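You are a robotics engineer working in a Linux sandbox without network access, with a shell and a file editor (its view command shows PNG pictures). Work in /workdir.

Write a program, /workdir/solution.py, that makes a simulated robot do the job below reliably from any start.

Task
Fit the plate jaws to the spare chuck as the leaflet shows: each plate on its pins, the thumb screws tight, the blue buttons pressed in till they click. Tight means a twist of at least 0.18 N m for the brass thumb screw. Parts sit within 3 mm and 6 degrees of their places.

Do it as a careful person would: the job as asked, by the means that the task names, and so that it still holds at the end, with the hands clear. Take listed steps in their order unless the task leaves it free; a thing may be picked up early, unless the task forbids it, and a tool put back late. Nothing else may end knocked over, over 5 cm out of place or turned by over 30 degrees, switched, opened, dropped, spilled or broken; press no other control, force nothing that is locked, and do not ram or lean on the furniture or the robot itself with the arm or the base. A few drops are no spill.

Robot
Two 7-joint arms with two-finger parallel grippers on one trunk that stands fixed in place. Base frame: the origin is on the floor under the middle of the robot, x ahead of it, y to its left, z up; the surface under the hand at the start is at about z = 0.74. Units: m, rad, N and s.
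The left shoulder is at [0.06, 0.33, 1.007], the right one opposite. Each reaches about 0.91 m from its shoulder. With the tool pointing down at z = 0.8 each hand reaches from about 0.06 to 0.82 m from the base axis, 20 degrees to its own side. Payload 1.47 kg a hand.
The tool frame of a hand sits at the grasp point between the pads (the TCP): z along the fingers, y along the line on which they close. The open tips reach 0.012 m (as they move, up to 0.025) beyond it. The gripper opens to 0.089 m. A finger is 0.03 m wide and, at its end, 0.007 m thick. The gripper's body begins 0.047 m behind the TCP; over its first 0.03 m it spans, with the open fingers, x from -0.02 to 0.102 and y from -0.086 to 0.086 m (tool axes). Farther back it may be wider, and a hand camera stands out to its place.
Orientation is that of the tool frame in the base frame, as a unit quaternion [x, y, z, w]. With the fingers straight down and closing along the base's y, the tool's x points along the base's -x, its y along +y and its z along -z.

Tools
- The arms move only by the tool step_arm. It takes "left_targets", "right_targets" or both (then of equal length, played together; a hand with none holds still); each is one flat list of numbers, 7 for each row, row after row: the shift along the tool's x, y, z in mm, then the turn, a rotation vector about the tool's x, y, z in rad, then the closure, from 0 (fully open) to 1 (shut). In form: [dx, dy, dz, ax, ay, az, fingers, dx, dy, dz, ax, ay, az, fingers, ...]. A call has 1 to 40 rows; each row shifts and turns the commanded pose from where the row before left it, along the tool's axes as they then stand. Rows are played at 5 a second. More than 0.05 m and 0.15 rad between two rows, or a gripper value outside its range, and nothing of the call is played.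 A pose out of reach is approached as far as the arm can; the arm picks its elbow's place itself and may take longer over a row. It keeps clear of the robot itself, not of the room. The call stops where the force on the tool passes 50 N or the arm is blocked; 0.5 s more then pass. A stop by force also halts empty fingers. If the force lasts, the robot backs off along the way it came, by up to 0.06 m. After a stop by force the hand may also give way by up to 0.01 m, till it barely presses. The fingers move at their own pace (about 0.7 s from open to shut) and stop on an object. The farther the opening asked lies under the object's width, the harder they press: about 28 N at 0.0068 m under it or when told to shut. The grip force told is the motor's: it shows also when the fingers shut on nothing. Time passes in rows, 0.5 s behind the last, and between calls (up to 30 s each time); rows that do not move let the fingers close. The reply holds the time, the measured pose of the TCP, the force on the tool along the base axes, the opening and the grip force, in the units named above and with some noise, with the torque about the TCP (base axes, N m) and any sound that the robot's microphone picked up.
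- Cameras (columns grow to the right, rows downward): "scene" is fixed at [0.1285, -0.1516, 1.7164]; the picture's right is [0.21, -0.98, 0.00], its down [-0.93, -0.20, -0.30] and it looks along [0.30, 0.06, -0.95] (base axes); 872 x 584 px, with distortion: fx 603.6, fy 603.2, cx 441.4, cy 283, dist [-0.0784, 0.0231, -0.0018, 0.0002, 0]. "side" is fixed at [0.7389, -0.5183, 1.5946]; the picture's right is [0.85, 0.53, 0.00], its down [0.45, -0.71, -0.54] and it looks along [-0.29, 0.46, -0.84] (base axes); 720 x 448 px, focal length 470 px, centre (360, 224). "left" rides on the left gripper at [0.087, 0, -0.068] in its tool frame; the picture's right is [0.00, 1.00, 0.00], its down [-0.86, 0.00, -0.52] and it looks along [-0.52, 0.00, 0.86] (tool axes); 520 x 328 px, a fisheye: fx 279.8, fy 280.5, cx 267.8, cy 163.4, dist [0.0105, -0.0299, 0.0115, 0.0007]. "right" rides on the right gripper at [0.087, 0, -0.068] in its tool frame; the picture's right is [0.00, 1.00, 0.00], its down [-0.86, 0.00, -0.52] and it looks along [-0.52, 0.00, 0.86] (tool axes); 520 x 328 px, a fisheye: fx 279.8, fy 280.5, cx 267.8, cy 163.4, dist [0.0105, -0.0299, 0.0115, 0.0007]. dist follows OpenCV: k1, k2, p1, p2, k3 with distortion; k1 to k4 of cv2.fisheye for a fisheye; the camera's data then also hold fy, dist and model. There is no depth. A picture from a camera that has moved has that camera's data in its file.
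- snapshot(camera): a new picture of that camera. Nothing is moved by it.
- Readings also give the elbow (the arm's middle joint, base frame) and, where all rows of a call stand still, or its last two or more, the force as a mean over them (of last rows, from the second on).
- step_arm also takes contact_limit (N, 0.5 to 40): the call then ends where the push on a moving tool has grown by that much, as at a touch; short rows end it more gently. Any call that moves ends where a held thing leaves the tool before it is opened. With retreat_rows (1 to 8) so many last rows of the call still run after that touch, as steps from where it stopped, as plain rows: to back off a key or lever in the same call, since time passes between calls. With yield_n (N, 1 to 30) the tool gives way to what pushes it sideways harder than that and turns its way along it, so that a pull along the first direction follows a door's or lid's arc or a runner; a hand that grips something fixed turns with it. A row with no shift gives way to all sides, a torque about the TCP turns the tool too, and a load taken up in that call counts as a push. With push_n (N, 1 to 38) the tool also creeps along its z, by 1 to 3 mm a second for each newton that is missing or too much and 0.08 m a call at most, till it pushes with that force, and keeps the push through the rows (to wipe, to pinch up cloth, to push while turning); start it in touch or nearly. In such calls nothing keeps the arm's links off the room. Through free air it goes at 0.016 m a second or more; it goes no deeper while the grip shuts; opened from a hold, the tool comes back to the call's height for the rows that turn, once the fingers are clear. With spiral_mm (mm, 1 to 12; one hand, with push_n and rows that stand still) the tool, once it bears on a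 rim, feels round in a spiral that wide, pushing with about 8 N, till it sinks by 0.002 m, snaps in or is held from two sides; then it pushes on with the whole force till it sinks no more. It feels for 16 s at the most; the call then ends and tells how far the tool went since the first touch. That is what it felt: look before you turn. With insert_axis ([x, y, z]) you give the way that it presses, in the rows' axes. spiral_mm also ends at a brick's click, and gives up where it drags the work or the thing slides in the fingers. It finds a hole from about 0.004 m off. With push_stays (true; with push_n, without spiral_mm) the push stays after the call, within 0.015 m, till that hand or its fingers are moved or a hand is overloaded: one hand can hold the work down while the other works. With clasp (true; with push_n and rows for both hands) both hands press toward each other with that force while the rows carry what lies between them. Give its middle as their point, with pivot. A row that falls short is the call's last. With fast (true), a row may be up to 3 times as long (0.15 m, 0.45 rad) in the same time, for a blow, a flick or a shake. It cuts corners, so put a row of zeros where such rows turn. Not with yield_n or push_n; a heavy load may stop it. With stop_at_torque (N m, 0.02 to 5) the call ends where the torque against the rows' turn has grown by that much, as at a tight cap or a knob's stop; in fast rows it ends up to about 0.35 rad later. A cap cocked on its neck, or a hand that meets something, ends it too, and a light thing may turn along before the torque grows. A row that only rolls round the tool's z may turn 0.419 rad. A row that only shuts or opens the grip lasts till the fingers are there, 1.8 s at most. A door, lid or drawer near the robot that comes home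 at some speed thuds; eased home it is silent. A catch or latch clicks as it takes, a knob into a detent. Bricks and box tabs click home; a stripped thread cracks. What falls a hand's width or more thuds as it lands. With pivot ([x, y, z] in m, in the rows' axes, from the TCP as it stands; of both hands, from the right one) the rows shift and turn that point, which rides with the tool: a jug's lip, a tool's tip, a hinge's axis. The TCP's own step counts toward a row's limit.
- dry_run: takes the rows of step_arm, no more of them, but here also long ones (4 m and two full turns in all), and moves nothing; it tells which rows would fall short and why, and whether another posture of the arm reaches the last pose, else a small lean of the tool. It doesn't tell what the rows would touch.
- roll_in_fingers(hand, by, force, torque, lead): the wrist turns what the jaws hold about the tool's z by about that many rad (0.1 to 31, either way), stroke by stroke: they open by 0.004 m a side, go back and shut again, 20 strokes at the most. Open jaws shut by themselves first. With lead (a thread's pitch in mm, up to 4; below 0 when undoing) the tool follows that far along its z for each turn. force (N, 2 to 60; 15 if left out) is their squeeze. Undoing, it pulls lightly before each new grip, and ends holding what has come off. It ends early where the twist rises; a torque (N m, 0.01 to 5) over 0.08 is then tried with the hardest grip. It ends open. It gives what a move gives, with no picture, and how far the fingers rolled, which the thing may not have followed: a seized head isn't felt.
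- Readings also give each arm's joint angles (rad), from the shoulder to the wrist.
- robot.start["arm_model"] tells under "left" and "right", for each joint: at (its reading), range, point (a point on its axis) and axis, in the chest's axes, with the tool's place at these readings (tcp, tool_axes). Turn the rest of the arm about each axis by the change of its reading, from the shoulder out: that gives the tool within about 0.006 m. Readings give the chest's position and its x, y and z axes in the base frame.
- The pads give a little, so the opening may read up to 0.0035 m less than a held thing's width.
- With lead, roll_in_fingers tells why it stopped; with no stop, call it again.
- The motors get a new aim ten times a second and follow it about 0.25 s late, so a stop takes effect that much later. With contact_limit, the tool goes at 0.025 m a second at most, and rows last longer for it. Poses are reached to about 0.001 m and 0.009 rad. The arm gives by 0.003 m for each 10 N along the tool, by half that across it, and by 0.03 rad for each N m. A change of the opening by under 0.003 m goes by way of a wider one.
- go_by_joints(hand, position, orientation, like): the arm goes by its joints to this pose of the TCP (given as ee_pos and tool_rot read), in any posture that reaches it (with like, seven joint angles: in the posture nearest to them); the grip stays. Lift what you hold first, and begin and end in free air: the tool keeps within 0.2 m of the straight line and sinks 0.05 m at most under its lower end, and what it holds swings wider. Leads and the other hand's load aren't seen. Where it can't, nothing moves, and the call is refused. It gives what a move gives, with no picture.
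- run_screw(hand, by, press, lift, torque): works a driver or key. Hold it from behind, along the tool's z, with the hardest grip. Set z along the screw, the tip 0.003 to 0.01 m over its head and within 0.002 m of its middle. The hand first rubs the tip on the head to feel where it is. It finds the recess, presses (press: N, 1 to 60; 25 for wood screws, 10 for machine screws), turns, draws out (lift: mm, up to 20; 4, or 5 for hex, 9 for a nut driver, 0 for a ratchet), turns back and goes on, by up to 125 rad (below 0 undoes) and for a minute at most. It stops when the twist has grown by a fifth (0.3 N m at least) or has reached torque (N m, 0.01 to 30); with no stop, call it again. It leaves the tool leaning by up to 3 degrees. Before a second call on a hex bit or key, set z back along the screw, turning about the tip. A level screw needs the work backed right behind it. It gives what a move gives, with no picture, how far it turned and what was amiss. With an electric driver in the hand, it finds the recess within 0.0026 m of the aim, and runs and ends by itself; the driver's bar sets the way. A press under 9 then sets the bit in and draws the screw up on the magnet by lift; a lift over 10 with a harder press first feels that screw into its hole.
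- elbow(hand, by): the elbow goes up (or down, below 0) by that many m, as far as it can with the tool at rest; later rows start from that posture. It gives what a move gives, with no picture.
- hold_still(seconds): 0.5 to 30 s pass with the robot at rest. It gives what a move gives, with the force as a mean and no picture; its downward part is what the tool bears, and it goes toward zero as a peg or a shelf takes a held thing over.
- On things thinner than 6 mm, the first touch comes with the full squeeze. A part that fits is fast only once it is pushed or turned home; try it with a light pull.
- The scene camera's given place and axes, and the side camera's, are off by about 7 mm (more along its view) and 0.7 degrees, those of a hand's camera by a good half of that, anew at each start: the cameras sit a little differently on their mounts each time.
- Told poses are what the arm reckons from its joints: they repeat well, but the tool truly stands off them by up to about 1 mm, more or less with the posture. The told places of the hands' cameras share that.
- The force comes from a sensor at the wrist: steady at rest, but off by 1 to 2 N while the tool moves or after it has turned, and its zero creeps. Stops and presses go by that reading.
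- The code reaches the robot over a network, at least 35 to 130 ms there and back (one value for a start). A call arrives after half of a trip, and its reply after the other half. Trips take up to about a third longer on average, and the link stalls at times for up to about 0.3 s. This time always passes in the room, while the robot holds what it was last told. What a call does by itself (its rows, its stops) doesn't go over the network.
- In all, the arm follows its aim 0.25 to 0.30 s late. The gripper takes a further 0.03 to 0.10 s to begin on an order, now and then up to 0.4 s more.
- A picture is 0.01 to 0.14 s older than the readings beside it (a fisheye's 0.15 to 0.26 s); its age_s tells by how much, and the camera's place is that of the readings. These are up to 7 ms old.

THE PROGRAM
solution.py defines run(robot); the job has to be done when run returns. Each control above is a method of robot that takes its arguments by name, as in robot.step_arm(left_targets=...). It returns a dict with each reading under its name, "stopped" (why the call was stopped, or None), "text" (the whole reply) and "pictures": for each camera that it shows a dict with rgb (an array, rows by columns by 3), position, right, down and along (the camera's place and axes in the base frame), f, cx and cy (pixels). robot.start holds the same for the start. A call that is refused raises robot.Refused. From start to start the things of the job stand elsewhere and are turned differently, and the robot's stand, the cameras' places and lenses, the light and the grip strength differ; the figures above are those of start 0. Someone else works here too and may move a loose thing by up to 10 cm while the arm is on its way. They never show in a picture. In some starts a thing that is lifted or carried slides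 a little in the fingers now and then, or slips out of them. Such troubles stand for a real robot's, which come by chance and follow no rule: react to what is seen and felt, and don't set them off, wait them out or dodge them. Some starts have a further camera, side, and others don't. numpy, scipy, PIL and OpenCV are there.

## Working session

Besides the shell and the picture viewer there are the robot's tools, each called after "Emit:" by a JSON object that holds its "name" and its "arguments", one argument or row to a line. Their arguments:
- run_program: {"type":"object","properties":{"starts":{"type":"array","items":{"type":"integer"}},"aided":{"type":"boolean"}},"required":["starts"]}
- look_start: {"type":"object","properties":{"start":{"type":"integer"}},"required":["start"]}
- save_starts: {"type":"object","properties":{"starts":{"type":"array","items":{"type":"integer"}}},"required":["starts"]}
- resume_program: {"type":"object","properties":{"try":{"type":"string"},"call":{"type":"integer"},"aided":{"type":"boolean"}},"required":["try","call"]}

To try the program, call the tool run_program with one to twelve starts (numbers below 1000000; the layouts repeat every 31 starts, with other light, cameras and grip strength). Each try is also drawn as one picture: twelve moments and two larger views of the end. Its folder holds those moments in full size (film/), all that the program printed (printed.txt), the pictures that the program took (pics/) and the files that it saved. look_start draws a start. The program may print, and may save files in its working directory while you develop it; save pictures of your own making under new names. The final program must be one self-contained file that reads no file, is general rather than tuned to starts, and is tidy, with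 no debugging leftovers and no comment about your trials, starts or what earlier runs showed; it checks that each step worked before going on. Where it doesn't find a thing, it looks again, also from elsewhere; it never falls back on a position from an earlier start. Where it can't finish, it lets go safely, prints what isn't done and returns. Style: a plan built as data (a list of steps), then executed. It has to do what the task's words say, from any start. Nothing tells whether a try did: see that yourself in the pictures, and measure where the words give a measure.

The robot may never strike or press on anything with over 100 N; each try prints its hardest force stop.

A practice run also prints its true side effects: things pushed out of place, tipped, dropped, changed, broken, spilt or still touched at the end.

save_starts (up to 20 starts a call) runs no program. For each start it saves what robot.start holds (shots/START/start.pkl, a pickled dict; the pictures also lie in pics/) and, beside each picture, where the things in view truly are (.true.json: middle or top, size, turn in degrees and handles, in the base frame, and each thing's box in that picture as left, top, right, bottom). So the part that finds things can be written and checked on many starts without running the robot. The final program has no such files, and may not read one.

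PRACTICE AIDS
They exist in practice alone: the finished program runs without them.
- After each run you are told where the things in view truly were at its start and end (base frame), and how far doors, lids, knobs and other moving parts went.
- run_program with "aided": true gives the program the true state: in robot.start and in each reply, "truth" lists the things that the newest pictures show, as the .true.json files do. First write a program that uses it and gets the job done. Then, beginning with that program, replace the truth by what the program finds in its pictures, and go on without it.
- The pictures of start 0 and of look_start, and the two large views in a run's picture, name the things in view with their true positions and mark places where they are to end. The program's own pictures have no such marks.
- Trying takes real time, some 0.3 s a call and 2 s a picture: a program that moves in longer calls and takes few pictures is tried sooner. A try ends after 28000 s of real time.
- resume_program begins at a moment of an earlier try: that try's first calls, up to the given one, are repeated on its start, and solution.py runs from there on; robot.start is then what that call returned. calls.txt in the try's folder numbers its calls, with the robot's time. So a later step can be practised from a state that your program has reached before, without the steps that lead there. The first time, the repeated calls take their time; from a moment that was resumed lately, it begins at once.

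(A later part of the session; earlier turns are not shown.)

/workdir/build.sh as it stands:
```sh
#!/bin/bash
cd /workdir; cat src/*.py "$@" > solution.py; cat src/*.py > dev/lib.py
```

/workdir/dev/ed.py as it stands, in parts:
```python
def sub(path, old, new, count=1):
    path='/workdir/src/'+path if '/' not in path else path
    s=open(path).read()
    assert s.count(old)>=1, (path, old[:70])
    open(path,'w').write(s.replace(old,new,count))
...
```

Emit:
{"name": "run_program", "arguments": {
  "starts": [1018]
}}

```text
start 1018: the program ran to its end; ended at 70 s after 34 calls; force stops 0; side effects: none; picture: runs/049_start1018/film.png
truly, at the start (base frame, m): aluminium jaw plate middle [0.473, 0.273, 0.765], turned -90.0 degrees; aluminium jaw plate middle [0.621, 0.273, 0.765], turned -90.0 degrees; aluminium jaw plate middle [0.473, 0.18, 0.765], turned -90.0 degrees; aluminium jaw plate middle [0.621, 0.18, 0.765], turned -90.0 degrees; brass thumb screw middle [0.405, -0.063, 0.769], turned 77.0 degrees; brass thumb screw middle [0.631, -0.03, 0.769], turned 7.0 degrees; brass thumb screw middle [0.417, 0.07, 0.769], turned 116.0 degrees; brass thumb screw middle [0.653, -0.185, 0.774], turned -90.0 degrees; blue rubber button middle [0.672, 0.119, 0.765], turned -81.0 degrees; blue rubber button middle [0.424, -0.256, 0.753], turned -56.0 degrees; blue rubber button middle [0.67, -0.041, 0.765], turned -172.0 degrees; blue rubber button middle [0.656, 0.027, 0.765], turned -134.0 degrees; blue rubber button middle [0.382, -0.152, 0.75], turned 87.0 degrees; blue rubber button middle [0.509, -0.061, 0.765], turned -2.0 degrees; blue rubber button middle [0.554, -0.267, 0.753], turned 172.0 degrees; blue rubber button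 middle [0.38, -0.001, 0.753], turned -114.0 degrees
truly, at the end (base frame, m): aluminium jaw plate middle [0.473, 0.273, 0.765], turned -90.0 degrees; aluminium jaw plate middle [0.621, 0.273, 0.765], turned -90.0 degrees; aluminium jaw plate middle [0.473, 0.18, 0.765], turned -90.0 degrees; aluminium jaw plate middle [0.621, 0.18, 0.765], turned -90.0 degrees; brass thumb screw middle [0.405, -0.063, 0.769], turned 77.0 degrees; brass thumb screw middle [0.631, -0.03, 0.769], turned 7.0 degrees; brass thumb screw middle [0.417, 0.07, 0.769], turned 116.0 degrees; brass thumb screw middle [0.653, -0.185, 0.774], turned -90.0 degrees; blue rubber button middle [0.672, 0.119, 0.765], turned -81.0 degrees; blue rubber button middle [0.424, -0.256, 0.753], turned -56.0 degrees; blue rubber button middle [0.67, -0.041, 0.765], turned -172.0 degrees; blue rubber button middle [0.656, 0.027, 0.765], turned -134.0 degrees; blue rubber button middle [0.382, -0.152, 0.75], turned 87.0 degrees; blue rubber button middle [0.509, -0.061, 0.765], turned -2.0 degrees; blue rubber button middle [0.554, -0.267, 0.753], turned 172.0 degrees; blue rubber button middle [0.38, -0.001, 0.753], turned -114.0 degrees
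['bu[-25.7 -96.1  28.7] lean 0 h -180', 'bu[135.5 -75.9  28.8] lean 0 h -180', 'bu[121.4  -7.8  28.8] lean 0 h -180', 'bu[-154.8  -36.2   16.7] lean 0 h -180', 'bu[137.2  84.2  29.1] lean 0 h -180', 'bu[-156.4 -187.5   10. ] lean 88 h 0', 'bu[  19.2 -302.4    9.3] lean 180 h 0', 'bu[-110.5 -291.1   16.5] lean 0 h -180', 'th[ 118.5 -220.1   45.8] lean 0 h -180', 'th[ 96.3 -64.9  39.9] lean 0 h -180', 'th[-117.8   34.8   39.6] lean 0 h -180', 'th[-129.7  -98.2   39.4] lean 0 h -180']
```

```bash
cd /workdir; cat dev/roll.py; ls runs | tail -3
```

```text
def run(robot):
    f = Fitter(robot)
    f.find_the_board(); f.survey()
    def pd(p): return '%s%s lean %d h %d'%(p.kind.name[:2],(p.centre*1e3).round(1),p.lean/DEG,np.arctan2(p.axis[1],p.axis[0])/DEG)
    lying = [p for p in f.parts if abs(p.axis[2]) < 0.7 and p.centre[0] > -0.14]
    print([pd(p) for p in f.parts]); todo = [p for p in lying if p.kind is BUTTON][:3]
    for p in todo:
        print('before', pd(p))
        try:
            print('rolled', f.roll_aside(p))
        except Trouble as e:
            print(e); f.recover()
        q = min(f.loose(p.kind), key=lambda o: np.linalg.norm(o.centre - p.centre))
        print('after ', pd(q))
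    f.withdraw()
048_start1012
048_start1018
049_start1018
```

```bash
cd /workdir; sed -i 's/ and p.centre\[0\] > -0.14\]/ and (p.centre[0] > -0.14 or abs(p.axis[0]) > 0.9)]/; s/print(\[pd(p) for p in f.parts\]); //' dev/roll.py; ./build.sh dev/roll.py; tail -14 solution.py | head -4
```

```text
    f = Fitter(robot)
    f.find_the_board(); f.survey()
    def pd(p): return '%s%s lean %d h %d'%(p.kind.name[:2],(p.centre*1e3).round(1),p.lean/DEG,np.arctan2(p.axis[1],p.axis[0])/DEG)
    lying = [p for p in f.parts if abs(p.axis[2]) < 0.7 and (p.centre[0] > -0.14 or abs(p.axis[0]) > 0.9)]
```

Emit:
{"name": "run_program", "arguments": {
  "starts": [1018]
}}

```text
start 1018: the program ran to its end; ended at 86 s after 44 calls; force stops 0; side effects: none; picture: runs/050_start1018/film.png
truly, at the start (base frame, m): aluminium jaw plate middle [0.473, 0.273, 0.765], turned -90.0 degrees; aluminium jaw plate middle [0.621, 0.273, 0.765], turned -90.0 degrees; aluminium jaw plate middle [0.473, 0.18, 0.765], turned -90.0 degrees; aluminium jaw plate middle [0.621, 0.18, 0.765], turned -90.0 degrees; brass thumb screw middle [0.405, -0.063, 0.769], turned 77.0 degrees; brass thumb screw middle [0.631, -0.03, 0.769], turned 7.0 degrees; brass thumb screw middle [0.417, 0.07, 0.769], turned 116.0 degrees; brass thumb screw middle [0.653, -0.185, 0.774], turned -90.0 degrees; blue rubber button middle [0.672, 0.119, 0.765], turned -81.0 degrees; blue rubber button middle [0.424, -0.256, 0.753], turned -56.0 degrees; blue rubber button middle [0.67, -0.041, 0.765], turned -172.0 degrees; blue rubber button middle [0.656, 0.027, 0.765], turned -134.0 degrees; blue rubber button middle [0.382, -0.152, 0.75], turned 87.0 degrees; blue rubber button middle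 [0.509, -0.061, 0.765], turned -2.0 degrees; blue rubber button middle [0.554, -0.267, 0.753], turned 172.0 degrees; blue rubber button middle [0.38, -0.001, 0.753], turned -114.0 degrees
truly, at the end (base frame, m): aluminium jaw plate middle [0.473, 0.272, 0.765], turned -90.0 degrees; aluminium jaw plate middle [0.621, 0.272, 0.765], turned -90.0 degrees; aluminium jaw plate middle [0.473, 0.179, 0.765], turned -90.0 degrees; aluminium jaw plate middle [0.621, 0.179, 0.765], turned -90.0 degrees; brass thumb screw middle [0.405, -0.063, 0.769], turned 77.0 degrees; brass thumb screw middle [0.631, -0.03, 0.769], turned 7.0 degrees; brass thumb screw middle [0.417, 0.07, 0.769], turned 116.0 degrees; brass thumb screw middle [0.653, -0.185, 0.774], turned -90.0 degrees; blue rubber button middle [0.672, 0.119, 0.765], turned -81.0 degrees; blue rubber button middle [0.424, -0.256, 0.753], turned -56.0 degrees; blue rubber button middle [0.67, -0.041, 0.765], turned -172.0 degrees; blue rubber button middle [0.656, 0.027, 0.765], turned -134.0 degrees; blue rubber button middle [0.382, -0.161, 0.75], turned 92.0 degrees; blue rubber button middle [0.509, -0.061, 0.765], turned -2.0 degrees; blue rubber button middle [0.554, -0.267, 0.753], turned 172.0 degrees; blue rubber button middle [0.38, -0.001, 0.753], turned -114.0 degrees
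before bu[-156.6 -187.6    9.8] lean 87 h 0
rolled True
after  bu[-156.8 -196.     9.7] lean 84 h 1
```

```bash
cd /workdir; ./build.sh; python dev/lint.py; awk 'length>120' solution.py | wc -l; cp solution.py dev/final_v11.py; rm -rf dev/src_v11; cp -r src dev/src_v11; md5sum solution.py; diff dev/final_v10.py solution.py | head -150
```

```text
unused def run
2388 lines; Counter({120: 1})
[]
1
00a0bd3cb7e9fa7d9dffd63cb816263c  solution.py
1233a1234,1239
> def presses_on(spots, yaws):
>     """The poses in which the tips of the shut fingers rest on these spots: upright, or leaning on their edge."""
>     return np.array([pose(spot, hand_turn(yaw, tilt * DEG)) @ pose([PAD_HALF_WIDTH * (tilt > 0), 0, -tip_reach(0)])
>                      for spot, tilt, yaw in product(spots, (0, 25), yaws)])
> 
> 
1832a1839,1857
>     def drag(self, thing, presses, shifts, force):
>         """Press the shut fingers on a thing and slide them, by the first of these shifts for which they have room."""
>         terrain, body = self.terrain([thing]), hand_points(0, 0)[1]
>         for shift in shifts:
>             rooms = np.min([terrain.clearance(shifted(presses, share * shift + 5 * MM * UP), body)
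>                             for share in (0, 0.5, 1)], axis=0)
>             for press, arm in product(presses[rooms > 2 * MM], self.hands()):
>                 if not arm.distrust(press) and all(arm.can_work_at(T, terrain) for T in (press, shifted(press, shift))):
>                     arm.set_gap(0, now=False)
>                     self.travel(arm, shifted(press, 25 * MM * UP))
>                     self.forget(thing)
>                     arm.feel(shifted(press, -10 * MM * UP), 4)
>                     down = (-arm.pose[2, :3]).tolist()
>                     arm.move(shifted(arm.pose, shift), stride=4 * MM, push_n=force, insert_axis=down)
>                     arm.move(shifted(arm.pose, HOVER * UP), stride=15 * MM)
>                     self.search(presses[0, :3, 3] + shift)
>                     return True
>         return False
> 
1897a1923,1924
>             # Once the push is taken off, only a part that sticks in its hole holds the hand back.
>             arm.move(shifted(arm.pose, 4 * MM * UP))
1939a1967,1979
>     def roll_aside(self, part):
>         """Roll a lying part to the side on which it has more room and does not fall; it goes half as far as the hand."""
>         terrain, surface = self.terrain([part]), part.slices().reshape(-1, 3)
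>         shift = 20 * MM * unit(np.cross(UP, part.axis))
> 
>         def hindrance(shift):
>             heights = terrain.height(surface + 0.6 * shift) - part.centre[2]
>             return 4 * np.mean(heights > 0) + np.mean(heights < -40 * MM)
> 
>         yaws = np.arctan2(shift[1], shift[0]) + np.array([0, np.pi])
>         presses = presses_on([surface[:, 2].max() * UP + part.centre * [1, 1, 0]], yaws)
>         return self.drag(part, presses, [min(shift, -shift, key=hindrance)], 4)
> 
1958c1998,2001
<         """The next move that brings a part nearer to this hole, or else frees one."""
---
>         """The next move that brings a part nearer to this hole, or else frees one.
> 
>         Parts that fell onto the chuck come first, as there is ever less room there.
>         """
1961c2004,2005
<         parts = sorted(self.loose(goal.kind), key=lambda part: np.linalg.norm(part.centre - goal.centre))
---
>         parts = sorted(self.loose(goal.kind),
>                        key=lambda part: (part.centre[2] < CHUCK_TOP, np.linalg.norm(part.centre - goal.centre)))
1968c2012
<             if move:
---
>             if move or (part.centre[2] > CHUCK_TOP and (move := routers[-1].route(part))):
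1975a2020,2021
>             if parts[0].centre[2] > CHUCK_TOP and abs(parts[0].axis[2]) < 0.7 and self.roll_aside(parts[0]):
>                 raise Trouble(f"a {goal.kind.name} had to be rolled out of a tight place")
2155,2175d2200
<     def drag(self, plate, shifts):
<         """Press the shut fingers on a plate and slide it, by the first of these shifts for which the hand has room."""
<         terrain, body = self.terrain([plate]), hand_points(0, 0)[1]
<         presses = np.array([pose(apply(plate, [PLATE_MIDDLE, y, 0]), hand_turn(yaw * DEG, tilt * DEG))
<                             @ pose([PAD_HALF_WIDTH * (tilt > 0), 0, -tip_reach(0)])
<                             for y, tilt, yaw in product(in_mm(0, 20, -20, 40, -40), (0, 25), range(0, 360, 45))])
<         for shift in shifts:
<             rooms = np.min([terrain.clearance(shifted(presses, share * shift + 5 * MM * UP), body)
<                             for share in (0, 0.5, 1)], axis=0)
<             for press, arm in product(presses[rooms > 2 * MM], self.hands()):
<                 if not arm.distrust(press) and all(arm.can_work_at(T, terrain) for T in (press, shifted(press, shift))):
<                     arm.set_gap(0, now=False)
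<                     self.travel(arm, shifted(press, 25 * MM * UP))
<                     self.forget(plate)
<                     arm.feel(shifted(press, -10 * MM * UP), 4)
<                     arm.move(shifted(arm.pose, shift), stride=4 * MM, push_n=9, insert_axis=(-arm.pose[2, :3]).tolist())
<                     arm.move(shifted(arm.pose, HOVER * UP), stride=15 * MM)
<                     self.search(middle_of(plate) + shift)
<                     return True
<         return False
< 
2184c2209,2211
<         if self.drag(plate, [shift for shift, good in ways if good]):
---
>         spots = apply(plate, [[PLATE_MIDDLE, y, 0] for y in in_mm(0, 20, -20, 40, -40)])
>         drag = partial(self.drag, plate, presses_on(spots, np.arange(0, 360, 45) * DEG), force=9)
>         if drag([shift for shift, good in ways if good]):
2195c2222
<         if not self.drag(plate, [shift for shift, _ in ways]):
---
>         if not drag([shift for shift, _ in ways]):
2280c2307,2309
<     return max(part.lean, other.lean) < 20 * DEG and np.linalg.norm((part.centre - other.centre) * [1, 1, 0.4]) < 5 * MM
---
>     """Whether a part is in the other's hole; if it stands much higher, it is only on the rim."""
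>     off = part.centre - other.centre
>     return max(part.lean, other.lean) < 20 * DEG and np.linalg.norm(off * [1, 1, 0.4]) < 5 * MM and off[2] < 4 * MM
```

```bash
cd /workdir/dev; python - <<'E'
from ed import *
sub('i_skills.py','"""Roll a lying part to the side on which it has more room and does not fall; it goes half as far as the hand."""','"""Roll a lying part to the side where it has more room and does not fall; it goes half as far as the hand."""')
E
cd ..; ./build.sh; python dev/lint.py; awk 'length>120' solution.py | wc -l; cp solution.py dev/final_v11.py; rm -rf dev/src_v11; cp -r src dev/src_v11; md5sum solution.py; python -c "import ast;ast.parse(open('solution.py').read())"; grep -c "^def run" solution.py
```

```text
unused def run
2388 lines; Counter()
[]
0
688c78c67a939d79758aa59c4eccf268  solution.py
1
```

Emit:
{"name": "run_program", "arguments": {
  "starts": [1024,1025,1026,1027,1028,1029,1030,1031,1032,1033,1034,1035]
}}

```text
start 1024: the program ran to its end; ended at 1080 s after 547 calls; force stops 0; side effects: none; picture: runs/051_start1024/film.png
truly, at the start (base frame, m): aluminium jaw plate middle [0.373, 0.273, 0.765], turned -90.0 degrees; aluminium jaw plate middle [0.521, 0.273, 0.765], turned -90.0 degrees; aluminium jaw plate middle [0.373, 0.18, 0.765], turned -90.0 degrees; aluminium jaw plate middle [0.521, 0.18, 0.765], turned -90.0 degrees; brass thumb screw middle [0.276, 0.067, 0.757], turned 0.0 degrees; brass thumb screw middle [0.281, -0.063, 0.757], turned -148.0 degrees; brass thumb screw middle [0.334, 0.045, 0.769], turned 67.0 degrees; brass thumb screw middle [0.499, -0.236, 0.769], turned -134.0 degrees; blue rubber button middle [0.574, 0.122, 0.765], turned 15.0 degrees; blue rubber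 button middle [0.341, -0.021, 0.765], turned 149.0 degrees; blue rubber button middle [0.33, -0.256, 0.753], turned -71.0 degrees; blue rubber button middle [0.513, -0.074, 0.765], turned 120.0 degrees; blue rubber button middle [0.284, -0.155, 0.753], turned -164.0 degrees; blue rubber button middle [0.555, -0.02, 0.765], turned 100.0 degrees; blue rubber button middle [0.445, -0.26, 0.749], turned 179.0 degrees; blue rubber button middle [0.576, -0.221, 0.765], turned -130.0 degrees
truly, at the end (base frame, m): aluminium jaw plate middle [0.501, 0.029, 0.817], turned -3.0 degrees; aluminium jaw plate middle [0.367, 0.037, 0.817], turned 177.0 degrees; aluminium jaw plate middle [0.431, -0.034, 0.817], turned -93.0 degrees; aluminium jaw plate middle [0.438, 0.1, 0.817], turned 87.0 degrees; brass thumb screw middle [0.438, 0.087, 0.822], turned -37.0 degrees; brass thumb screw middle [0.432, -0.02, 0.822], turned -179.0 degrees; brass thumb screw middle [0.489, 0.031, 0.822], turned 43.0 degrees; brass thumb screw middle [0.381, 0.036, 0.822], turned 172.0 degrees; blue rubber button middle [0.511, 0.065, 0.827], turned 60.0 degrees; blue rubber button middle [0.474, 0.106, 0.827], turned 148.0 degrees; blue rubber button middle [0.362, 0.073, 0.827], turned -72.0 degrees; blue rubber button middle [0.467, -0.043, 0.827], turned 15.0 degrees; blue rubber button middle [0.402, 0.11, 0.827], turned -149.0 degrees; blue rubber button middle [0.507, -0.007, 0.827], turned 86.0 degrees; blue rubber button middle [0.358, 0.002, 0.827], turned -110.0 degrees; blue rubber button middle [0.395, -0.039, 0.827], turned -86.0 degrees
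Done: find the board
Done: find the plates, screws and buttons
Done: stand awkward screws and buttons in the racks
Done: set a plate on the pins of the right jaw
Done: set a plate on the pins of the left jaw
Done: set a plate on the pins of the far jaw
set a plate on the pins of the near jaw: the thing has slipped out of the fingers
Done: set a plate on the pins of the near jaw
Done: set a thumb screw into the right plate
Done: set a thumb screw into the left plate
Done: set a thumb screw into the far plate
Done: set a thumb screw into the near plate
Done: run down the thumb screw of the right plate
Done: run down the thumb screw of the left plate
Done: run down the thumb screw of the far plate
Done: run down the thumb screw of the near plate
Done: tighten the thumb screw of the right plate
Done: tighten the thumb screw of the left plate
Done: tighten the thumb screw of the far plate
Done: tighten the thumb screw of the near plate
Done: set button 1 into the far plate
Done: set button 2 into the far plate
Done: set button 1 into the right plate
Done: set button 2 into the right plate
Done: press button 2 of the right plate till it clicks
Done: set button 1 into the left plate
Done: set button 2 into the left plate
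Done: set button 1 into the near plate
set button 2 into the near plate: no button can be gripped where it lies
set button 2 into the near plate: no button can be gripped where it lies
Done: set button 2 into the near plate
Done: look the work over
Done: take the hands clear

start 1025: the program ran to its end; ended at 1037 s after 519 calls; force stops 0; side effects: none; picture: runs/051_start1025/film.png
truly, at the start (base frame, m): aluminium jaw plate middle [0.323, 0.123, 0.765], turned -90.0 degrees; aluminium jaw plate middle [0.471, 0.123, 0.765], turned -90.0 degrees; aluminium jaw plate middle [0.323, 0.03, 0.765], turned -90.0 degrees; aluminium jaw plate middle [0.471, 0.03, 0.765], turned -90.0 degrees; brass thumb screw middle [0.279, -0.067, 0.769], turned -178.0 degrees; brass thumb screw middle [0.412, -0.283, 0.769], turned 103.0 degrees; brass thumb screw middle [0.378, -0.219, 0.769], turned 36.0 degrees; brass thumb screw middle [0.491, -0.067, 0.769], turned 71.0 degrees; blue rubber button middle [0.432, -0.381, 0.765], turned 94.0 degrees; blue rubber button middle [0.511, -0.15, 0.765], turned 20.0 degrees; blue rubber button middle [0.308, -0.387, 0.765], turned -54.0 degrees; blue rubber button middle [0.223, -0.331, 0.749], turned -56.0 degrees; blue rubber button middle [0.33, -0.207, 0.765], turned -103.0 degrees; blue rubber button middle [0.248, -0.204, 0.765], turned -135.0 degrees; blue rubber button middle [0.279, -0.15, 0.765], turned -43.0 degrees; blue rubber button middle [0.392, -0.391, 0.765], turned -58.0 degrees
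truly, at the end (base frame, m): aluminium jaw plate middle [0.452, -0.122, 0.817], turned -5.0 degrees; aluminium jaw plate middle [0.318, -0.109, 0.817], turned 175.0 degrees; aluminium jaw plate middle [0.378, -0.183, 0.817], turned -96.0 degrees; aluminium jaw plate middle [0.391, -0.049, 0.817], turned 84.0 degrees; brass thumb screw middle [0.39, -0.062, 0.822], turned -164.0 degrees; brass thumb screw middle [0.379, -0.17, 0.822], turned -2.0 degrees; brass thumb screw middle [0.331, -0.111, 0.822], turned -9.0 degrees; brass thumb screw middle [0.439, -0.122, 0.822], turned 24.0 degrees; blue rubber button middle [0.356, -0.038, 0.827], turned -101.0 degrees; blue rubber button middle [0.456, -0.159, 0.827], turned 6.0 degrees; blue rubber button middle [0.314, -0.073, 0.827], turned 7.0 degrees; blue rubber button middle [0.428, -0.046, 0.827], turned 85.0 degrees; blue rubber button middle [0.413, -0.194, 0.827], turned -178.0 degrees; blue rubber button middle [0.341, -0.187, 0.827], turned -106.0 degrees; blue rubber button middle [0.463, -0.087, 0.827], turned -54.0 degrees; blue rubber button middle [0.307, -0.145, 0.827], turned -117.0 degrees
Done: find the board
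Done: find the plates, screws and buttons
Done: stand awkward screws and buttons in the racks
Done: set a plate on the pins of the right jaw
Done: set a plate on the pins of the left jaw
Done: set a plate on the pins of the far jaw
Done: set a plate on the pins of the near jaw
Done: set a thumb screw into the right plate
Done: set a thumb screw into the left plate
Done: set a thumb screw into the far plate
Done: set a thumb screw into the near plate
Done: run down the thumb screw of the right plate
Done: run down the thumb screw of the left plate
Done: run down the thumb screw of the far plate
Done: run down the thumb screw of the near plate
Done: tighten the thumb screw of the right plate
Done: tighten the thumb screw of the left plate
Done: tighten the thumb screw of the far plate
Done: tighten the thumb screw of the near plate
Done: set button 1 into the far plate
Done: set button 2 into the far plate
Done: set button 1 into the right plate
Done: set button 2 into the right plate
Done: set button 1 into the left plate
Done: set button 2 into the left plate
Done: set button 1 into the near plate
Done: set button 2 into the near plate
Done: look the work over
Done: take the hands clear

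start 1026: the program ran to its end; ended at 1039 s after 531 calls; force stops 0; side effects: none; picture: runs/051_start1026/film.png
truly, at the start (base frame, m): aluminium jaw plate middle [0.373, 0.272, 0.765], turned -90.0 degrees; aluminium jaw plate middle [0.521, 0.272, 0.765], turned -90.0 degrees; aluminium jaw plate middle [0.373, 0.179, 0.765], turned -90.0 degrees; aluminium jaw plate middle [0.521, 0.179, 0.765], turned -90.0 degrees; brass thumb screw middle [0.514, -0.23, 0.769], turned 31.0 degrees; brass thumb screw middle [0.303, -0.249, 0.757], turned 174.0 degrees; brass thumb screw middle [0.591, 0.091, 0.773], turned -126.0 degrees; brass thumb screw middle [0.291, -0.132, 0.757], turned 155.0 degrees; blue rubber button middle [0.528, 0.051, 0.765], turned 123.0 degrees; blue rubber button middle [0.283, 0.07, 0.753], turned 178.0 degrees; blue rubber button middle [0.37, -0.063, 0.765], turned 101.0 degrees; blue rubber button middle [0.342, 0.023, 0.765], turned 17.0 degrees; blue rubber button middle [0.359, -0.239, 0.765], turned -17.0 degrees; blue rubber button middle [0.277, 0.01, 0.749], turned -79.0 degrees; blue rubber button middle [0.478, -0.074, 0.765], turned 74.0 degrees; blue rubber button middle [0.565, -0.023, 0.765], turned -124.0 degrees
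truly, at the end (base frame, m): aluminium jaw plate middle [0.366, 0.041, 0.817], turned 173.0 degrees; aluminium jaw plate middle [0.5, 0.025, 0.817], turned -7.0 degrees; aluminium jaw plate middle [0.426, -0.033, 0.817], turned -97.0 degrees; aluminium jaw plate middle [0.441, 0.1, 0.817], turned 83.0 degrees; brass thumb screw middle [0.487, 0.026, 0.822], turned -55.0 degrees; brass thumb screw middle [0.38, 0.04, 0.822], turned 156.0 degrees; brass thumb screw middle [0.427, -0.021, 0.822], turned -115.0 degrees; brass thumb screw middle [0.44, 0.087, 0.822], turned 156.0 degrees; blue rubber button middle [0.407, 0.112, 0.827], turned 78.0 degrees; blue rubber button middle [0.478, 0.103, 0.827], turned -137.0 degrees; blue rubber button middle [0.389, -0.037, 0.827], turned 85.0 degrees; blue rubber button middle [0.355, 0.006, 0.827], turned 33.0 degrees; blue rubber button middle [0.363, 0.078, 0.827], turned 148.0 degrees; blue rubber button middle [0.461, -0.045, 0.827], turned -33.0 degrees; blue rubber button middle [0.512, 0.059, 0.827], turned 32.0 degrees; blue rubber button middle [0.503, -0.012, 0.827], turned -49.0 degrees
Done: find the board
Done: find the plates, screws and buttons
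Done: stand awkward screws and buttons in the racks
Done: set a plate on the pins of the right jaw
Done: set a plate on the pins of the left jaw
Done: set a plate on the pins of the far jaw
Done: set a plate on the pins of the near jaw
Done: set a thumb screw into the right plate
Done: set a thumb screw into the left plate
Done: set a thumb screw into the far plate
Done: set a thumb screw into the near plate
Done: run down the thumb screw of the right plate
Done: run down the thumb screw of the left plate
Done: run down the thumb screw of the far plate
Done: run down the thumb screw of the near plate
Done: tighten the thumb screw of the right plate
Done: tighten the thumb screw of the left plate
Done: tighten the thumb screw of the far plate
Done: tighten the thumb screw of the near plate
Done: set button 1 into the far plate
Done: press button 1 of the far plate till it clicks
Done: set button 2 into the far plate
Done: set button 1 into the right plate
Done: press button 1 of the right plate till it clicks
Done: set button 2 into the right plate
Done: set button 1 into the left plate
Done: set button 2 into the left plate
Done: set button 1 into the near plate
Done: press button 1 of the near plate till it clicks
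Done: set button 2 into the near plate
Done: press button 2 of the near plate till it clicks
Done: look the work over
Done: take the hands clear

start 1027: the program ran to its end; ended at 977 s after 508 calls; force stops 0; side effects: none; picture: runs/051_start1027/film.png
truly, at the start (base frame, m): aluminium jaw plate middle [0.373, 0.272, 0.765], turned -90.0 degrees; aluminium jaw plate middle [0.521, 0.272, 0.765], turned -90.0 degrees; aluminium jaw plate middle [0.373, 0.179, 0.765], turned -90.0 degrees; aluminium jaw plate middle [0.521, 0.179, 0.765], turned -90.0 degrees; brass thumb screw middle [0.591, 0.05, 0.774], turned 165.0 degrees; brass thumb screw middle [0.461, -0.176, 0.77], turned 53.0 degrees; brass thumb screw middle [0.49, -0.23, 0.769], turned 84.0 degrees; brass thumb screw middle [0.586, -0.197, 0.769], turned -54.0 degrees; blue rubber button middle [0.447, -0.239, 0.765], turned 146.0 degrees; blue rubber button middle [0.501, -0.065, 0.765], turned 39.0 degrees; blue rubber button middle [0.585, -0.017, 0.765], turned 134.0 degrees; blue rubber button middle [0.343, -0.014, 0.765], turned 111.0 degrees; blue rubber button middle [0.324, -0.056, 0.765], turned 176.0 degrees; blue rubber button middle [0.278, -0.214, 0.749], turned -106.0 degrees; blue rubber button middle [0.284, -0.02, 0.753], turned -99.0 degrees; blue rubber button middle [0.389, -0.063, 0.765], turned -168.0 degrees
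truly, at the end (base frame, m): aluminium jaw plate middle [0.503, 0.032, 0.817], turned -3.0 degrees; aluminium jaw plate middle [0.368, 0.036, 0.817], turned 178.0 degrees; aluminium jaw plate middle [0.434, -0.033, 0.817], turned -92.0 degrees; aluminium jaw plate middle [0.438, 0.102, 0.817], turned 88.0 degrees; brass thumb screw middle [0.434, -0.019, 0.822], turned 169.0 degrees; brass thumb screw middle [0.438, 0.088, 0.822], turned 40.0 degrees; brass thumb screw middle [0.382, 0.036, 0.822], turned -2.0 degrees; brass thumb screw middle [0.49, 0.033, 0.822], turned -65.0 degrees; blue rubber button middle [0.36, 0.001, 0.827], turned 101.0 degrees; blue rubber button middle [0.469, -0.042, 0.827], turned -19.0 degrees; blue rubber button middle [0.509, -0.004, 0.827], turned -151.0 degrees; blue rubber button middle [0.403, 0.111, 0.827], turned 94.0 degrees; blue rubber button middle [0.397, -0.039, 0.827], turned -49.0 degrees; blue rubber button middle [0.362, 0.073, 0.827], turned 9.0 degrees; blue rubber button middle [0.475, 0.108, 0.827], turned 126.0 degrees; blue rubber button middle [0.512, 0.068, 0.827], turned 132.0 degrees
Done: find the board
Done: find the plates, screws and buttons
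Done: stand awkward screws and buttons in the racks
Done: set a plate on the pins of the right jaw
Done: set a plate on the pins of the left jaw
Done: set a plate on the pins of the far jaw
Done: set a plate on the pins of the near jaw
Done: set a thumb screw into the right plate
Done: set a thumb screw into the left plate
Done: set a thumb screw into the far plate
Done: set a thumb screw into the near plate
Done: run down the thumb screw of the right plate
Done: run down the thumb screw of the left plate
Done: run down the thumb screw of the far plate
Done: run down the thumb screw of the near plate
Done: tighten the thumb screw of the right plate
Done: tighten the thumb screw of the left plate
Done: tighten the thumb screw of the far plate
Done: tighten the thumb screw of the near plate
Done: set button 1 into the far plate
Done: set button 2 into the far plate
Done: set button 1 into the right plate
Done: set button 2 into the right plate
Done: set button 1 into the left plate
Done: set button 2 into the left plate
Done: press button 2 of the left plate till it clicks
Done: set button 1 into the near plate
Done: set button 2 into the near plate
Done: look the work over
Done: take the hands clear

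start 1028: the program ran to its end; ended at 1081 s after 521 calls; force stops 0; side effects: none; picture: runs/051_start1028/film.png
truly, at the start (base frame, m): aluminium jaw plate middle [0.423, 0.123, 0.765], turned -90.0 degrees; aluminium jaw plate middle [0.571, 0.123, 0.765], turned -90.0 degrees; aluminium jaw plate middle [0.423, 0.03, 0.765], turned -90.0 degrees; aluminium jaw plate middle [0.571, 0.03, 0.765], turned -90.0 degrees; brass thumb screw middle [0.526, -0.212, 0.769], turned -77.0 degrees; brass thumb screw middle [0.576, -0.39, 0.769], turned 94.0 degrees; brass thumb screw middle [0.614, -0.189, 0.769], turned -93.0 degrees; brass thumb screw middle [0.507, -0.387, 0.769], turned -82.0 degrees; blue rubber button middle [0.329, -0.124, 0.753], turned 170.0 degrees; blue rubber button middle [0.333, -0.179, 0.753], turned -113.0 degrees; blue rubber button middle [0.37, -0.116, 0.765], turned 75.0 degrees; blue rubber button middle [0.61, -0.055, 0.765], turned -47.0 degrees; blue rubber button middle [0.327, -0.051, 0.753], turned 36.0 degrees; blue rubber button middle [0.578, -0.139, 0.765], turned 150.0 degrees; blue rubber button middle [0.623, -0.109, 0.765], turned -16.0 degrees; blue rubber button middle [0.38, -0.197, 0.765], turned 68.0 degrees
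truly, at the end (base frame, m): aluminium jaw plate middle [0.417, -0.114, 0.817], turned 178.0 degrees; aluminium jaw plate middle [0.552, -0.117, 0.817], turned -2.0 degrees; aluminium jaw plate middle [0.483, -0.182, 0.817], turned -92.0 degrees; aluminium jaw plate middle [0.487, -0.048, 0.817], turned 88.0 degrees; brass thumb screw middle [0.483, -0.17, 0.822], turned -51.0 degrees; brass thumb screw middle [0.431, -0.114, 0.822], turned 143.0 degrees; brass thumb screw middle [0.486, -0.062, 0.822], turned -91.0 degrees; brass thumb screw middle [0.539, -0.117, 0.822], turned -85.0 degrees; blue rubber button middle [0.451, -0.04, 0.827], turned -40.0 degrees; blue rubber button middle [0.519, -0.191, 0.827], turned -8.0 degrees; blue rubber button middle [0.561, -0.082, 0.827], turned 139.0 degrees; blue rubber button middle [0.409, -0.15, 0.827], turned -78.0 degrees; blue rubber button middle [0.523, -0.042, 0.827], turned 65.0 degrees; blue rubber button middle [0.411, -0.078, 0.827], turned -136.0 degrees; blue rubber button middle [0.559, -0.154, 0.827], turned 44.0 degrees; blue rubber button middle [0.447, -0.189, 0.827], turned 38.0 degrees
Done: find the board
Done: find the plates, screws and buttons
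Done: stand awkward screws and buttons in the racks
Done: set a plate on the pins of the right jaw
Done: set a plate on the pins of the left jaw
Done: set a plate on the pins of the far jaw
set a plate on the pins of the near jaw: the left arm was stopped in row 8 (left hand): the held thing left the tool; the commanded pose is now the measured one
Done: set a plate on the pins of the near jaw
Done: set a thumb screw into the right plate
Done: set a thumb screw into the left plate
Done: set a thumb screw into the far plate
Done: set a thumb screw into the near plate
Done: run down the thumb screw of the right plate
Done: run down the thumb screw of the left plate
Done: run down the thumb screw of the far plate
Done: run down the thumb screw of the near plate
Done: tighten the thumb screw of the right plate
Done: tighten the thumb screw of the left plate
Done: tighten the thumb screw of the far plate
Done: tighten the thumb screw of the near plate
Done: set button 1 into the far plate
set button 2 into the far plate: the button does not show where it should be
Done: set button 2 into the far plate
Done: press button 2 of the far plate till it clicks
Done: set button 1 into the right plate
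Done: press button 1 of the right plate till it clicks
Done: set button 2 into the right plate
Done: press button 2 of the right plate till it clicks
Done: set button 1 into the left plate
Done: press button 1 of the left plate till it clicks
Done: set button 2 into the left plate
Done: set button 1 into the near plate
Done: set button 2 into the near plate
Done: look the work over
Done: take the hands clear

start 1029: the program ran to its end; ended at 1267 s after 639 calls; force stops 0; side effects: none; picture: runs/051_start1029/film.png
truly, at the start (base frame, m): aluminium jaw plate middle [0.323, 0.223, 0.765], turned -90.0 degrees; aluminium jaw plate middle [0.471, 0.223, 0.765], turned -90.0 degrees; aluminium jaw plate middle [0.323, 0.13, 0.765], turned -90.0 degrees; aluminium jaw plate middle [0.471, 0.13, 0.765], turned -90.0 degrees; brass thumb screw middle [0.438, -0.314, 0.757], turned 101.0 degrees; brass thumb screw middle [0.416, -0.116, 0.769], turned -4.0 degrees; brass thumb screw middle [0.519, -0.08, 0.769], turned 118.0 degrees; brass thumb screw middle [0.377, -0.278, 0.77], turned -75.0 degrees; blue rubber button middle [0.535, -0.187, 0.765], turned 95.0 degrees; blue rubber button middle [0.366, -0.109, 0.761], turned 178.0 degrees; blue rubber button middle [0.253, 0.022, 0.765], turned -6.0 degrees; blue rubber button middle [0.232, -0.22, 0.749], turned -82.0 degrees; blue rubber button middle [0.255, -0.036, 0.765], turned -78.0 degrees; blue rubber button middle [0.228, -0.099, 0.749], turned 75.0 degrees; blue rubber button middle [0.281, 0.06, 0.765], turned 47.0 degrees; blue rubber button middle [0.252, -0.283, 0.765], turned -107.0 degrees
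truly, at the end (base frame, m): aluminium jaw plate middle [0.451, -0.024, 0.817], turned -7.0 degrees; aluminium jaw plate middle [0.317, -0.01, 0.817], turned 174.0 degrees; aluminium jaw plate middle [0.377, -0.084, 0.817], turned -96.0 degrees; aluminium jaw plate middle [0.392, 0.05, 0.817], turned 84.0 degrees; brass thumb screw middle [0.438, -0.023, 0.822], turned -9.0 degrees; brass thumb screw middle [0.378, -0.07, 0.822], turned -88.0 degrees; brass thumb screw middle [0.39, 0.037, 0.822], turned 121.0 degrees; brass thumb screw middle [0.331, -0.011, 0.822], turned -10.0 degrees; blue rubber button middle [0.412, -0.095, 0.827], turned 20.0 degrees; blue rubber button middle [0.313, 0.027, 0.827], turned -64.0 degrees; blue rubber button middle [0.428, 0.054, 0.827], turned 9.0 degrees; blue rubber button middle [0.455, -0.061, 0.827], turned -78.0 degrees; blue rubber button middle [0.357, 0.062, 0.827], turned -93.0 degrees; blue rubber button middle [0.34, -0.087, 0.827], turned -110.0 degrees; blue rubber button middle [0.463, 0.011, 0.827], turned -28.0 degrees; blue rubber button middle [0.306, -0.045, 0.827], turned -92.0 degrees
Done: find the board
Done: find the plates, screws and buttons
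stand awkward screws and buttons in the racks: the thing has slipped out of the fingers
Done: stand awkward screws and buttons in the racks
Done: set a plate on the pins of the right jaw
Done: set a plate on the pins of the left jaw
Done: set a plate on the pins of the far jaw
Done: set a plate on the pins of the near jaw
Done: set a thumb screw into the right plate
Done: set a thumb screw into the left plate
Done: set a thumb screw into the far plate
Done: set a thumb screw into the near plate
Done: run down the thumb screw of the right plate
Done: run down the thumb screw of the left plate
Done: run down the thumb screw of the far plate
Done: run down the thumb screw of the near plate
Done: tighten the thumb screw of the right plate
Done: tighten the thumb screw of the left plate
Done: tighten the thumb screw of the far plate
Done: tighten the thumb screw of the near plate
Done: set button 1 into the far plate
Done: set button 2 into the far plate
Done: set button 1 into the right plate
Done: set button 2 into the right plate
Done: set button 1 into the left plate
Done: set button 2 into the left plate
Done: set button 1 into the near plate
Done: set button 2 into the near plate
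Done: look the work over
Done: take the hands clear

start 1030: the program ran to its end; ended at 1158 s after 590 calls; force stops 0; side effects: none; picture: runs/051_start1030/film.png
truly, at the start (base frame, m): aluminium jaw plate middle [0.423, 0.273, 0.765], turned -90.0 degrees; aluminium jaw plate middle [0.571, 0.273, 0.765], turned -90.0 degrees; aluminium jaw plate middle [0.423, 0.18, 0.765], turned -90.0 degrees; aluminium jaw plate middle [0.571, 0.18, 0.765], turned -90.0 degrees; brass thumb screw middle [0.628, -0.044, 0.761], turned 155.0 degrees; brass thumb screw middle [0.393, -0.251, 0.757], turned -161.0 degrees; brass thumb screw middle [0.602, 0.019, 0.769], turned -138.0 degrees; brass thumb screw middle [0.632, -0.125, 0.769], turned -179.0 degrees; blue rubber button middle [0.625, 0.089, 0.765], turned -25.0 degrees; blue rubber button middle [0.331, -0.065, 0.753], turned 117.0 degrees; blue rubber button middle [0.324, -0.161, 0.753], turned -89.0 degrees; blue rubber button middle [0.593, -0.024, 0.765], turned -71.0 degrees; blue rubber button middle [0.389, -0.029, 0.765], turned 75.0 degrees; blue rubber button middle [0.347, 0.114, 0.765], turned 108.0 degrees; blue rubber button middle [0.45, -0.265, 0.749], turned 3.0 degrees; blue rubber button middle [0.511, -0.238, 0.765], turned 90.0 degrees
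truly, at the end (base frame, m): aluminium jaw plate middle [0.553, 0.027, 0.817], turned -7.0 degrees; aluminium jaw plate middle [0.419, 0.044, 0.817], turned 173.0 degrees; aluminium jaw plate middle [0.477, -0.031, 0.817], turned -97.0 degrees; aluminium jaw plate middle [0.494, 0.102, 0.817], turned 83.0 degrees; brass thumb screw middle [0.539, 0.029, 0.822], turned 178.0 degrees; brass thumb screw middle [0.432, 0.042, 0.822], turned 113.0 degrees; brass thumb screw middle [0.479, -0.018, 0.822], turned -156.0 degrees; brass thumb screw middle [0.492, 0.089, 0.822], turned -172.0 degrees; blue rubber button middle [0.565, 0.062, 0.827], turned 20.0 degrees; blue rubber button middle [0.459, 0.114, 0.827], turned 132.0 degrees; blue rubber button middle [0.416, 0.081, 0.827], turned 16.0 degrees; blue rubber button middle [0.556, -0.009, 0.827], turned 19.0 degrees; blue rubber button middle [0.441, -0.034, 0.827], turned 90.0 degrees; blue rubber button middle [0.531, 0.105, 0.827], turned 94.0 degrees; blue rubber button middle [0.512, -0.043, 0.827], turned 5.0 degrees; blue rubber button middle [0.407, 0.009, 0.827], turned 30.0 degrees
Done: find the board
Done: find the plates, screws and buttons
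stand awkward screws and buttons in the racks: the button does not show where it should be
stand awkward screws and buttons in the racks: the left arm was stopped in row 1 (left hand): the held thing left the tool; the commanded pose is now the measured one
Done: stand awkward screws and buttons in the racks
Done: set a plate on the pins of the right jaw
set a plate on the pins of the left jaw: the thing has slipped out of the fingers
Done: set a plate on the pins of the left jaw
Done: set a plate on the pins of the far jaw
Done: set a plate on the pins of the near jaw
Done: set a thumb screw into the right plate
Done: set a thumb screw into the left plate
Done: set a thumb screw into the far plate
Done: set a thumb screw into the near plate
Done: run down the thumb screw of the right plate
Done: run down the thumb screw of the left plate
Done: run down the thumb screw of the far plate
Done: run down the thumb screw of the near plate
Done: tighten the thumb screw of the right plate
Done: tighten the thumb screw of the left plate
Done: tighten the thumb screw of the far plate
Done: tighten the thumb screw of the near plate
Done: set button 1 into the far plate
Done: set button 2 into the far plate
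Done: set button 1 into the right plate
Done: press button 1 of the right plate till it clicks
Done: set button 2 into the right plate
Done: set button 1 into the left plate
Done: set button 2 into the left plate
Done: set button 1 into the near plate
Done: press button 1 of the near plate till it clicks
Done: set button 2 into the near plate
Done: look the work over
Done: take the hands clear

start 1031: the program ran to its end; ended at 1220 s after 617 calls; force stops 0; side effects: none; picture: runs/051_start1031/film.png
truly, at the start (base frame, m): aluminium jaw plate middle [0.323, 0.223, 0.765], turned -90.0 degrees; aluminium jaw plate middle [0.471, 0.223, 0.765], turned -90.0 degrees; aluminium jaw plate middle [0.323, 0.13, 0.765], turned -90.0 degrees; aluminium jaw plate middle [0.471, 0.13, 0.765], turned -90.0 degrees; brass thumb screw middle [0.524, -0.01, 0.761], turned -85.0 degrees; brass thumb screw middle [0.23, -0.186, 0.757], turned 177.0 degrees; brass thumb screw middle [0.238, -0.253, 0.757], turned -64.0 degrees; brass thumb screw middle [0.57, -0.253, 0.757], turned -95.0 degrees; blue rubber button middle [0.493, -0.13, 0.765], turned 151.0 degrees; blue rubber button middle [0.438, -0.128, 0.765], turned -167.0 degrees; blue rubber button middle [0.35, -0.313, 0.749], turned 180.0 degrees; blue rubber button middle [0.476, -0.283, 0.765], turned 165.0 degrees; blue rubber button middle [0.281, -0.06, 0.765], turned -143.0 degrees; blue rubber button middle [0.427, -0.312, 0.749], turned -19.0 degrees; blue rubber button middle [0.478, -0.072, 0.765], turned 83.0 degrees; blue rubber button middle [0.236, -0.094, 0.753], turned -47.0 degrees
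truly, at the end (base frame, m): aluminium jaw plate middle [0.453, -0.019, 0.817], turned -3.0 degrees; aluminium jaw plate middle [0.319, -0.013, 0.817], turned 178.0 degrees; aluminium jaw plate middle [0.383, -0.083, 0.817], turned -92.0 degrees; aluminium jaw plate middle [0.389, 0.052, 0.817], turned 87.0 degrees; brass thumb screw middle [0.383, -0.07, 0.822], turned 28.0 degrees; brass thumb screw middle [0.388, 0.038, 0.822], turned 174.0 degrees; brass thumb screw middle [0.332, -0.014, 0.822], turned -64.0 degrees; brass thumb screw middle [0.439, -0.018, 0.822], turned -96.0 degrees; blue rubber button middle [0.459, -0.056, 0.827], turned 46.0 degrees; blue rubber button middle [0.346, -0.089, 0.827], turned 148.0 degrees; blue rubber button middle [0.353, 0.061, 0.827], turned 94.0 degrees; blue rubber button middle [0.313, 0.023, 0.827], turned -45.0 degrees; blue rubber button middle [0.418, -0.092, 0.827], turned -67.0 degrees; blue rubber button middle [0.31, -0.049, 0.827], turned -125.0 degrees; blue rubber button middle [0.462, 0.016, 0.827], turned 102.0 degrees; blue rubber button middle [0.425, 0.057, 0.827], turned -2.0 degrees
Done: find the board
Done: find the plates, screws and buttons
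Done: stand awkward screws and buttons in the racks
Done: set a plate on the pins of the right jaw
Done: set a plate on the pins of the left jaw
Done: set a plate on the pins of the far jaw
Done: set a plate on the pins of the near jaw
Done: set a thumb screw into the right plate
Done: set a thumb screw into the left plate
set a thumb screw into the far plate: the thumb screw does not show where it should be
Done: set a thumb screw into the far plate
Done: set a thumb screw into the near plate
Done: run down the thumb screw of the right plate
Done: run down the thumb screw of the left plate
Done: run down the thumb screw of the far plate
Done: run down the thumb screw of the near plate
Done: tighten the thumb screw of the right plate
Done: tighten the thumb screw of the left plate
Done: tighten the thumb screw of the far plate
Done: tighten the thumb screw of the near plate
Done: set button 1 into the far plate
Done: set button 2 into the far plate
Done: press button 2 of the far plate till it clicks
Done: set button 1 into the right plate
Done: press button 1 of the right plate till it clicks
Done: set button 2 into the right plate
Done: set button 1 into the left plate
Done: press button 1 of the left plate till it clicks
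Done: set button 2 into the left plate
Done: set button 1 into the near plate
set button 2 into the near plate: no button can be gripped where it lies
Done: set button 2 into the near plate
Done: look the work over
Done: take the hands clear

start 1032: the program ran to its end; ended at 1145 s after 574 calls; force stops 0; side effects: none; picture: runs/051_start1032/film.png
truly, at the start (base frame, m): aluminium jaw plate middle [0.323, 0.223, 0.765], turned -90.0 degrees; aluminium jaw plate middle [0.471, 0.223, 0.765], turned -90.0 degrees; aluminium jaw plate middle [0.323, 0.13, 0.765], turned -90.0 degrees; aluminium jaw plate middle [0.471, 0.13, 0.765], turned -90.0 degrees; brass thumb screw middle [0.528, -0.02, 0.769], turned -82.0 degrees; brass thumb screw middle [0.59, -0.257, 0.757], turned 117.0 degrees; brass thumb screw middle [0.413, -0.173, 0.769], turned -34.0 degrees; brass thumb screw middle [0.26, -0.192, 0.768], turned 37.0 degrees; blue rubber button middle [0.25, -0.07, 0.765], turned 26.0 degrees; blue rubber button middle [0.248, 0.04, 0.765], turned -80.0 degrees; blue rubber button middle [0.285, -0.254, 0.77], turned -90.0 degrees; blue rubber button middle [0.211, -0.276, 0.753], turned -72.0 degrees; blue rubber button middle [0.516, -0.104, 0.761], turned -62.0 degrees; blue rubber button middle [0.501, 0.031, 0.765], turned 114.0 degrees; blue rubber button middle [0.481, -0.048, 0.765], turned -152.0 degrees; blue rubber button middle [0.227, -0.013, 0.749], turned 91.0 degrees
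truly, at the end (base frame, m): aluminium jaw plate middle [0.318, -0.013, 0.817], turned 178.0 degrees; aluminium jaw plate middle [0.452, -0.017, 0.817], turned -2.0 degrees; aluminium jaw plate middle [0.383, -0.082, 0.817], turned -92.0 degrees; aluminium jaw plate middle [0.387, 0.052, 0.817], turned 88.0 degrees; brass thumb screw middle [0.386, 0.039, 0.822], turned -64.0 degrees; brass thumb screw middle [0.331, -0.014, 0.822], turned 107.0 degrees; brass thumb screw middle [0.384, -0.069, 0.822], turned -16.0 degrees; brass thumb screw middle [0.439, -0.016, 0.822], turned 38.0 degrees; blue rubber button middle [0.347, -0.088, 0.827], turned 10.0 degrees; blue rubber button middle [0.423, 0.059, 0.827], turned -80.0 degrees; blue rubber button middle [0.311, 0.023, 0.827], turned 15.0 degrees; blue rubber button middle [0.419, -0.09, 0.827], turned 169.0 degrees; blue rubber button middle [0.458, -0.053, 0.827], turned -132.0 degrees; blue rubber button middle [0.31, -0.049, 0.827], turned -146.0 degrees; blue rubber button middle [0.351, 0.061, 0.827], turned -153.0 degrees; blue rubber button middle [0.46, 0.019, 0.827], turned 92.0 degrees
Done: find the board
Done: find the plates, screws and buttons
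Done: stand awkward screws and buttons in the racks
Done: set a plate on the pins of the right jaw
Done: set a plate on the pins of the left jaw
Done: set a plate on the pins of the far jaw
Done: set a plate on the pins of the near jaw
Done: set a thumb screw into the right plate
Done: set a thumb screw into the left plate
Done: set a thumb screw into the far plate
Done: set a thumb screw into the near plate
Done: run down the thumb screw of the right plate
Done: run down the thumb screw of the left plate
Done: run down the thumb screw of the far plate
Done: run down the thumb screw of the near plate
Done: tighten the thumb screw of the right plate
Done: tighten the thumb screw of the left plate
Done: tighten the thumb screw of the far plate
Done: tighten the thumb screw of the near plate
set button 1 into the far plate: the button does not show where it should be
Done: set button 1 into the far plate
Done: set button 2 into the far plate
Done: set button 1 into the right plate
Done: set button 2 into the right plate
Done: set button 1 into the left plate
Done: set button 2 into the left plate
Done: set button 1 into the near plate
Done: set button 2 into the near plate
Done: press button 2 of the near plate till it clicks
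Done: look the work over
Done: take the hands clear

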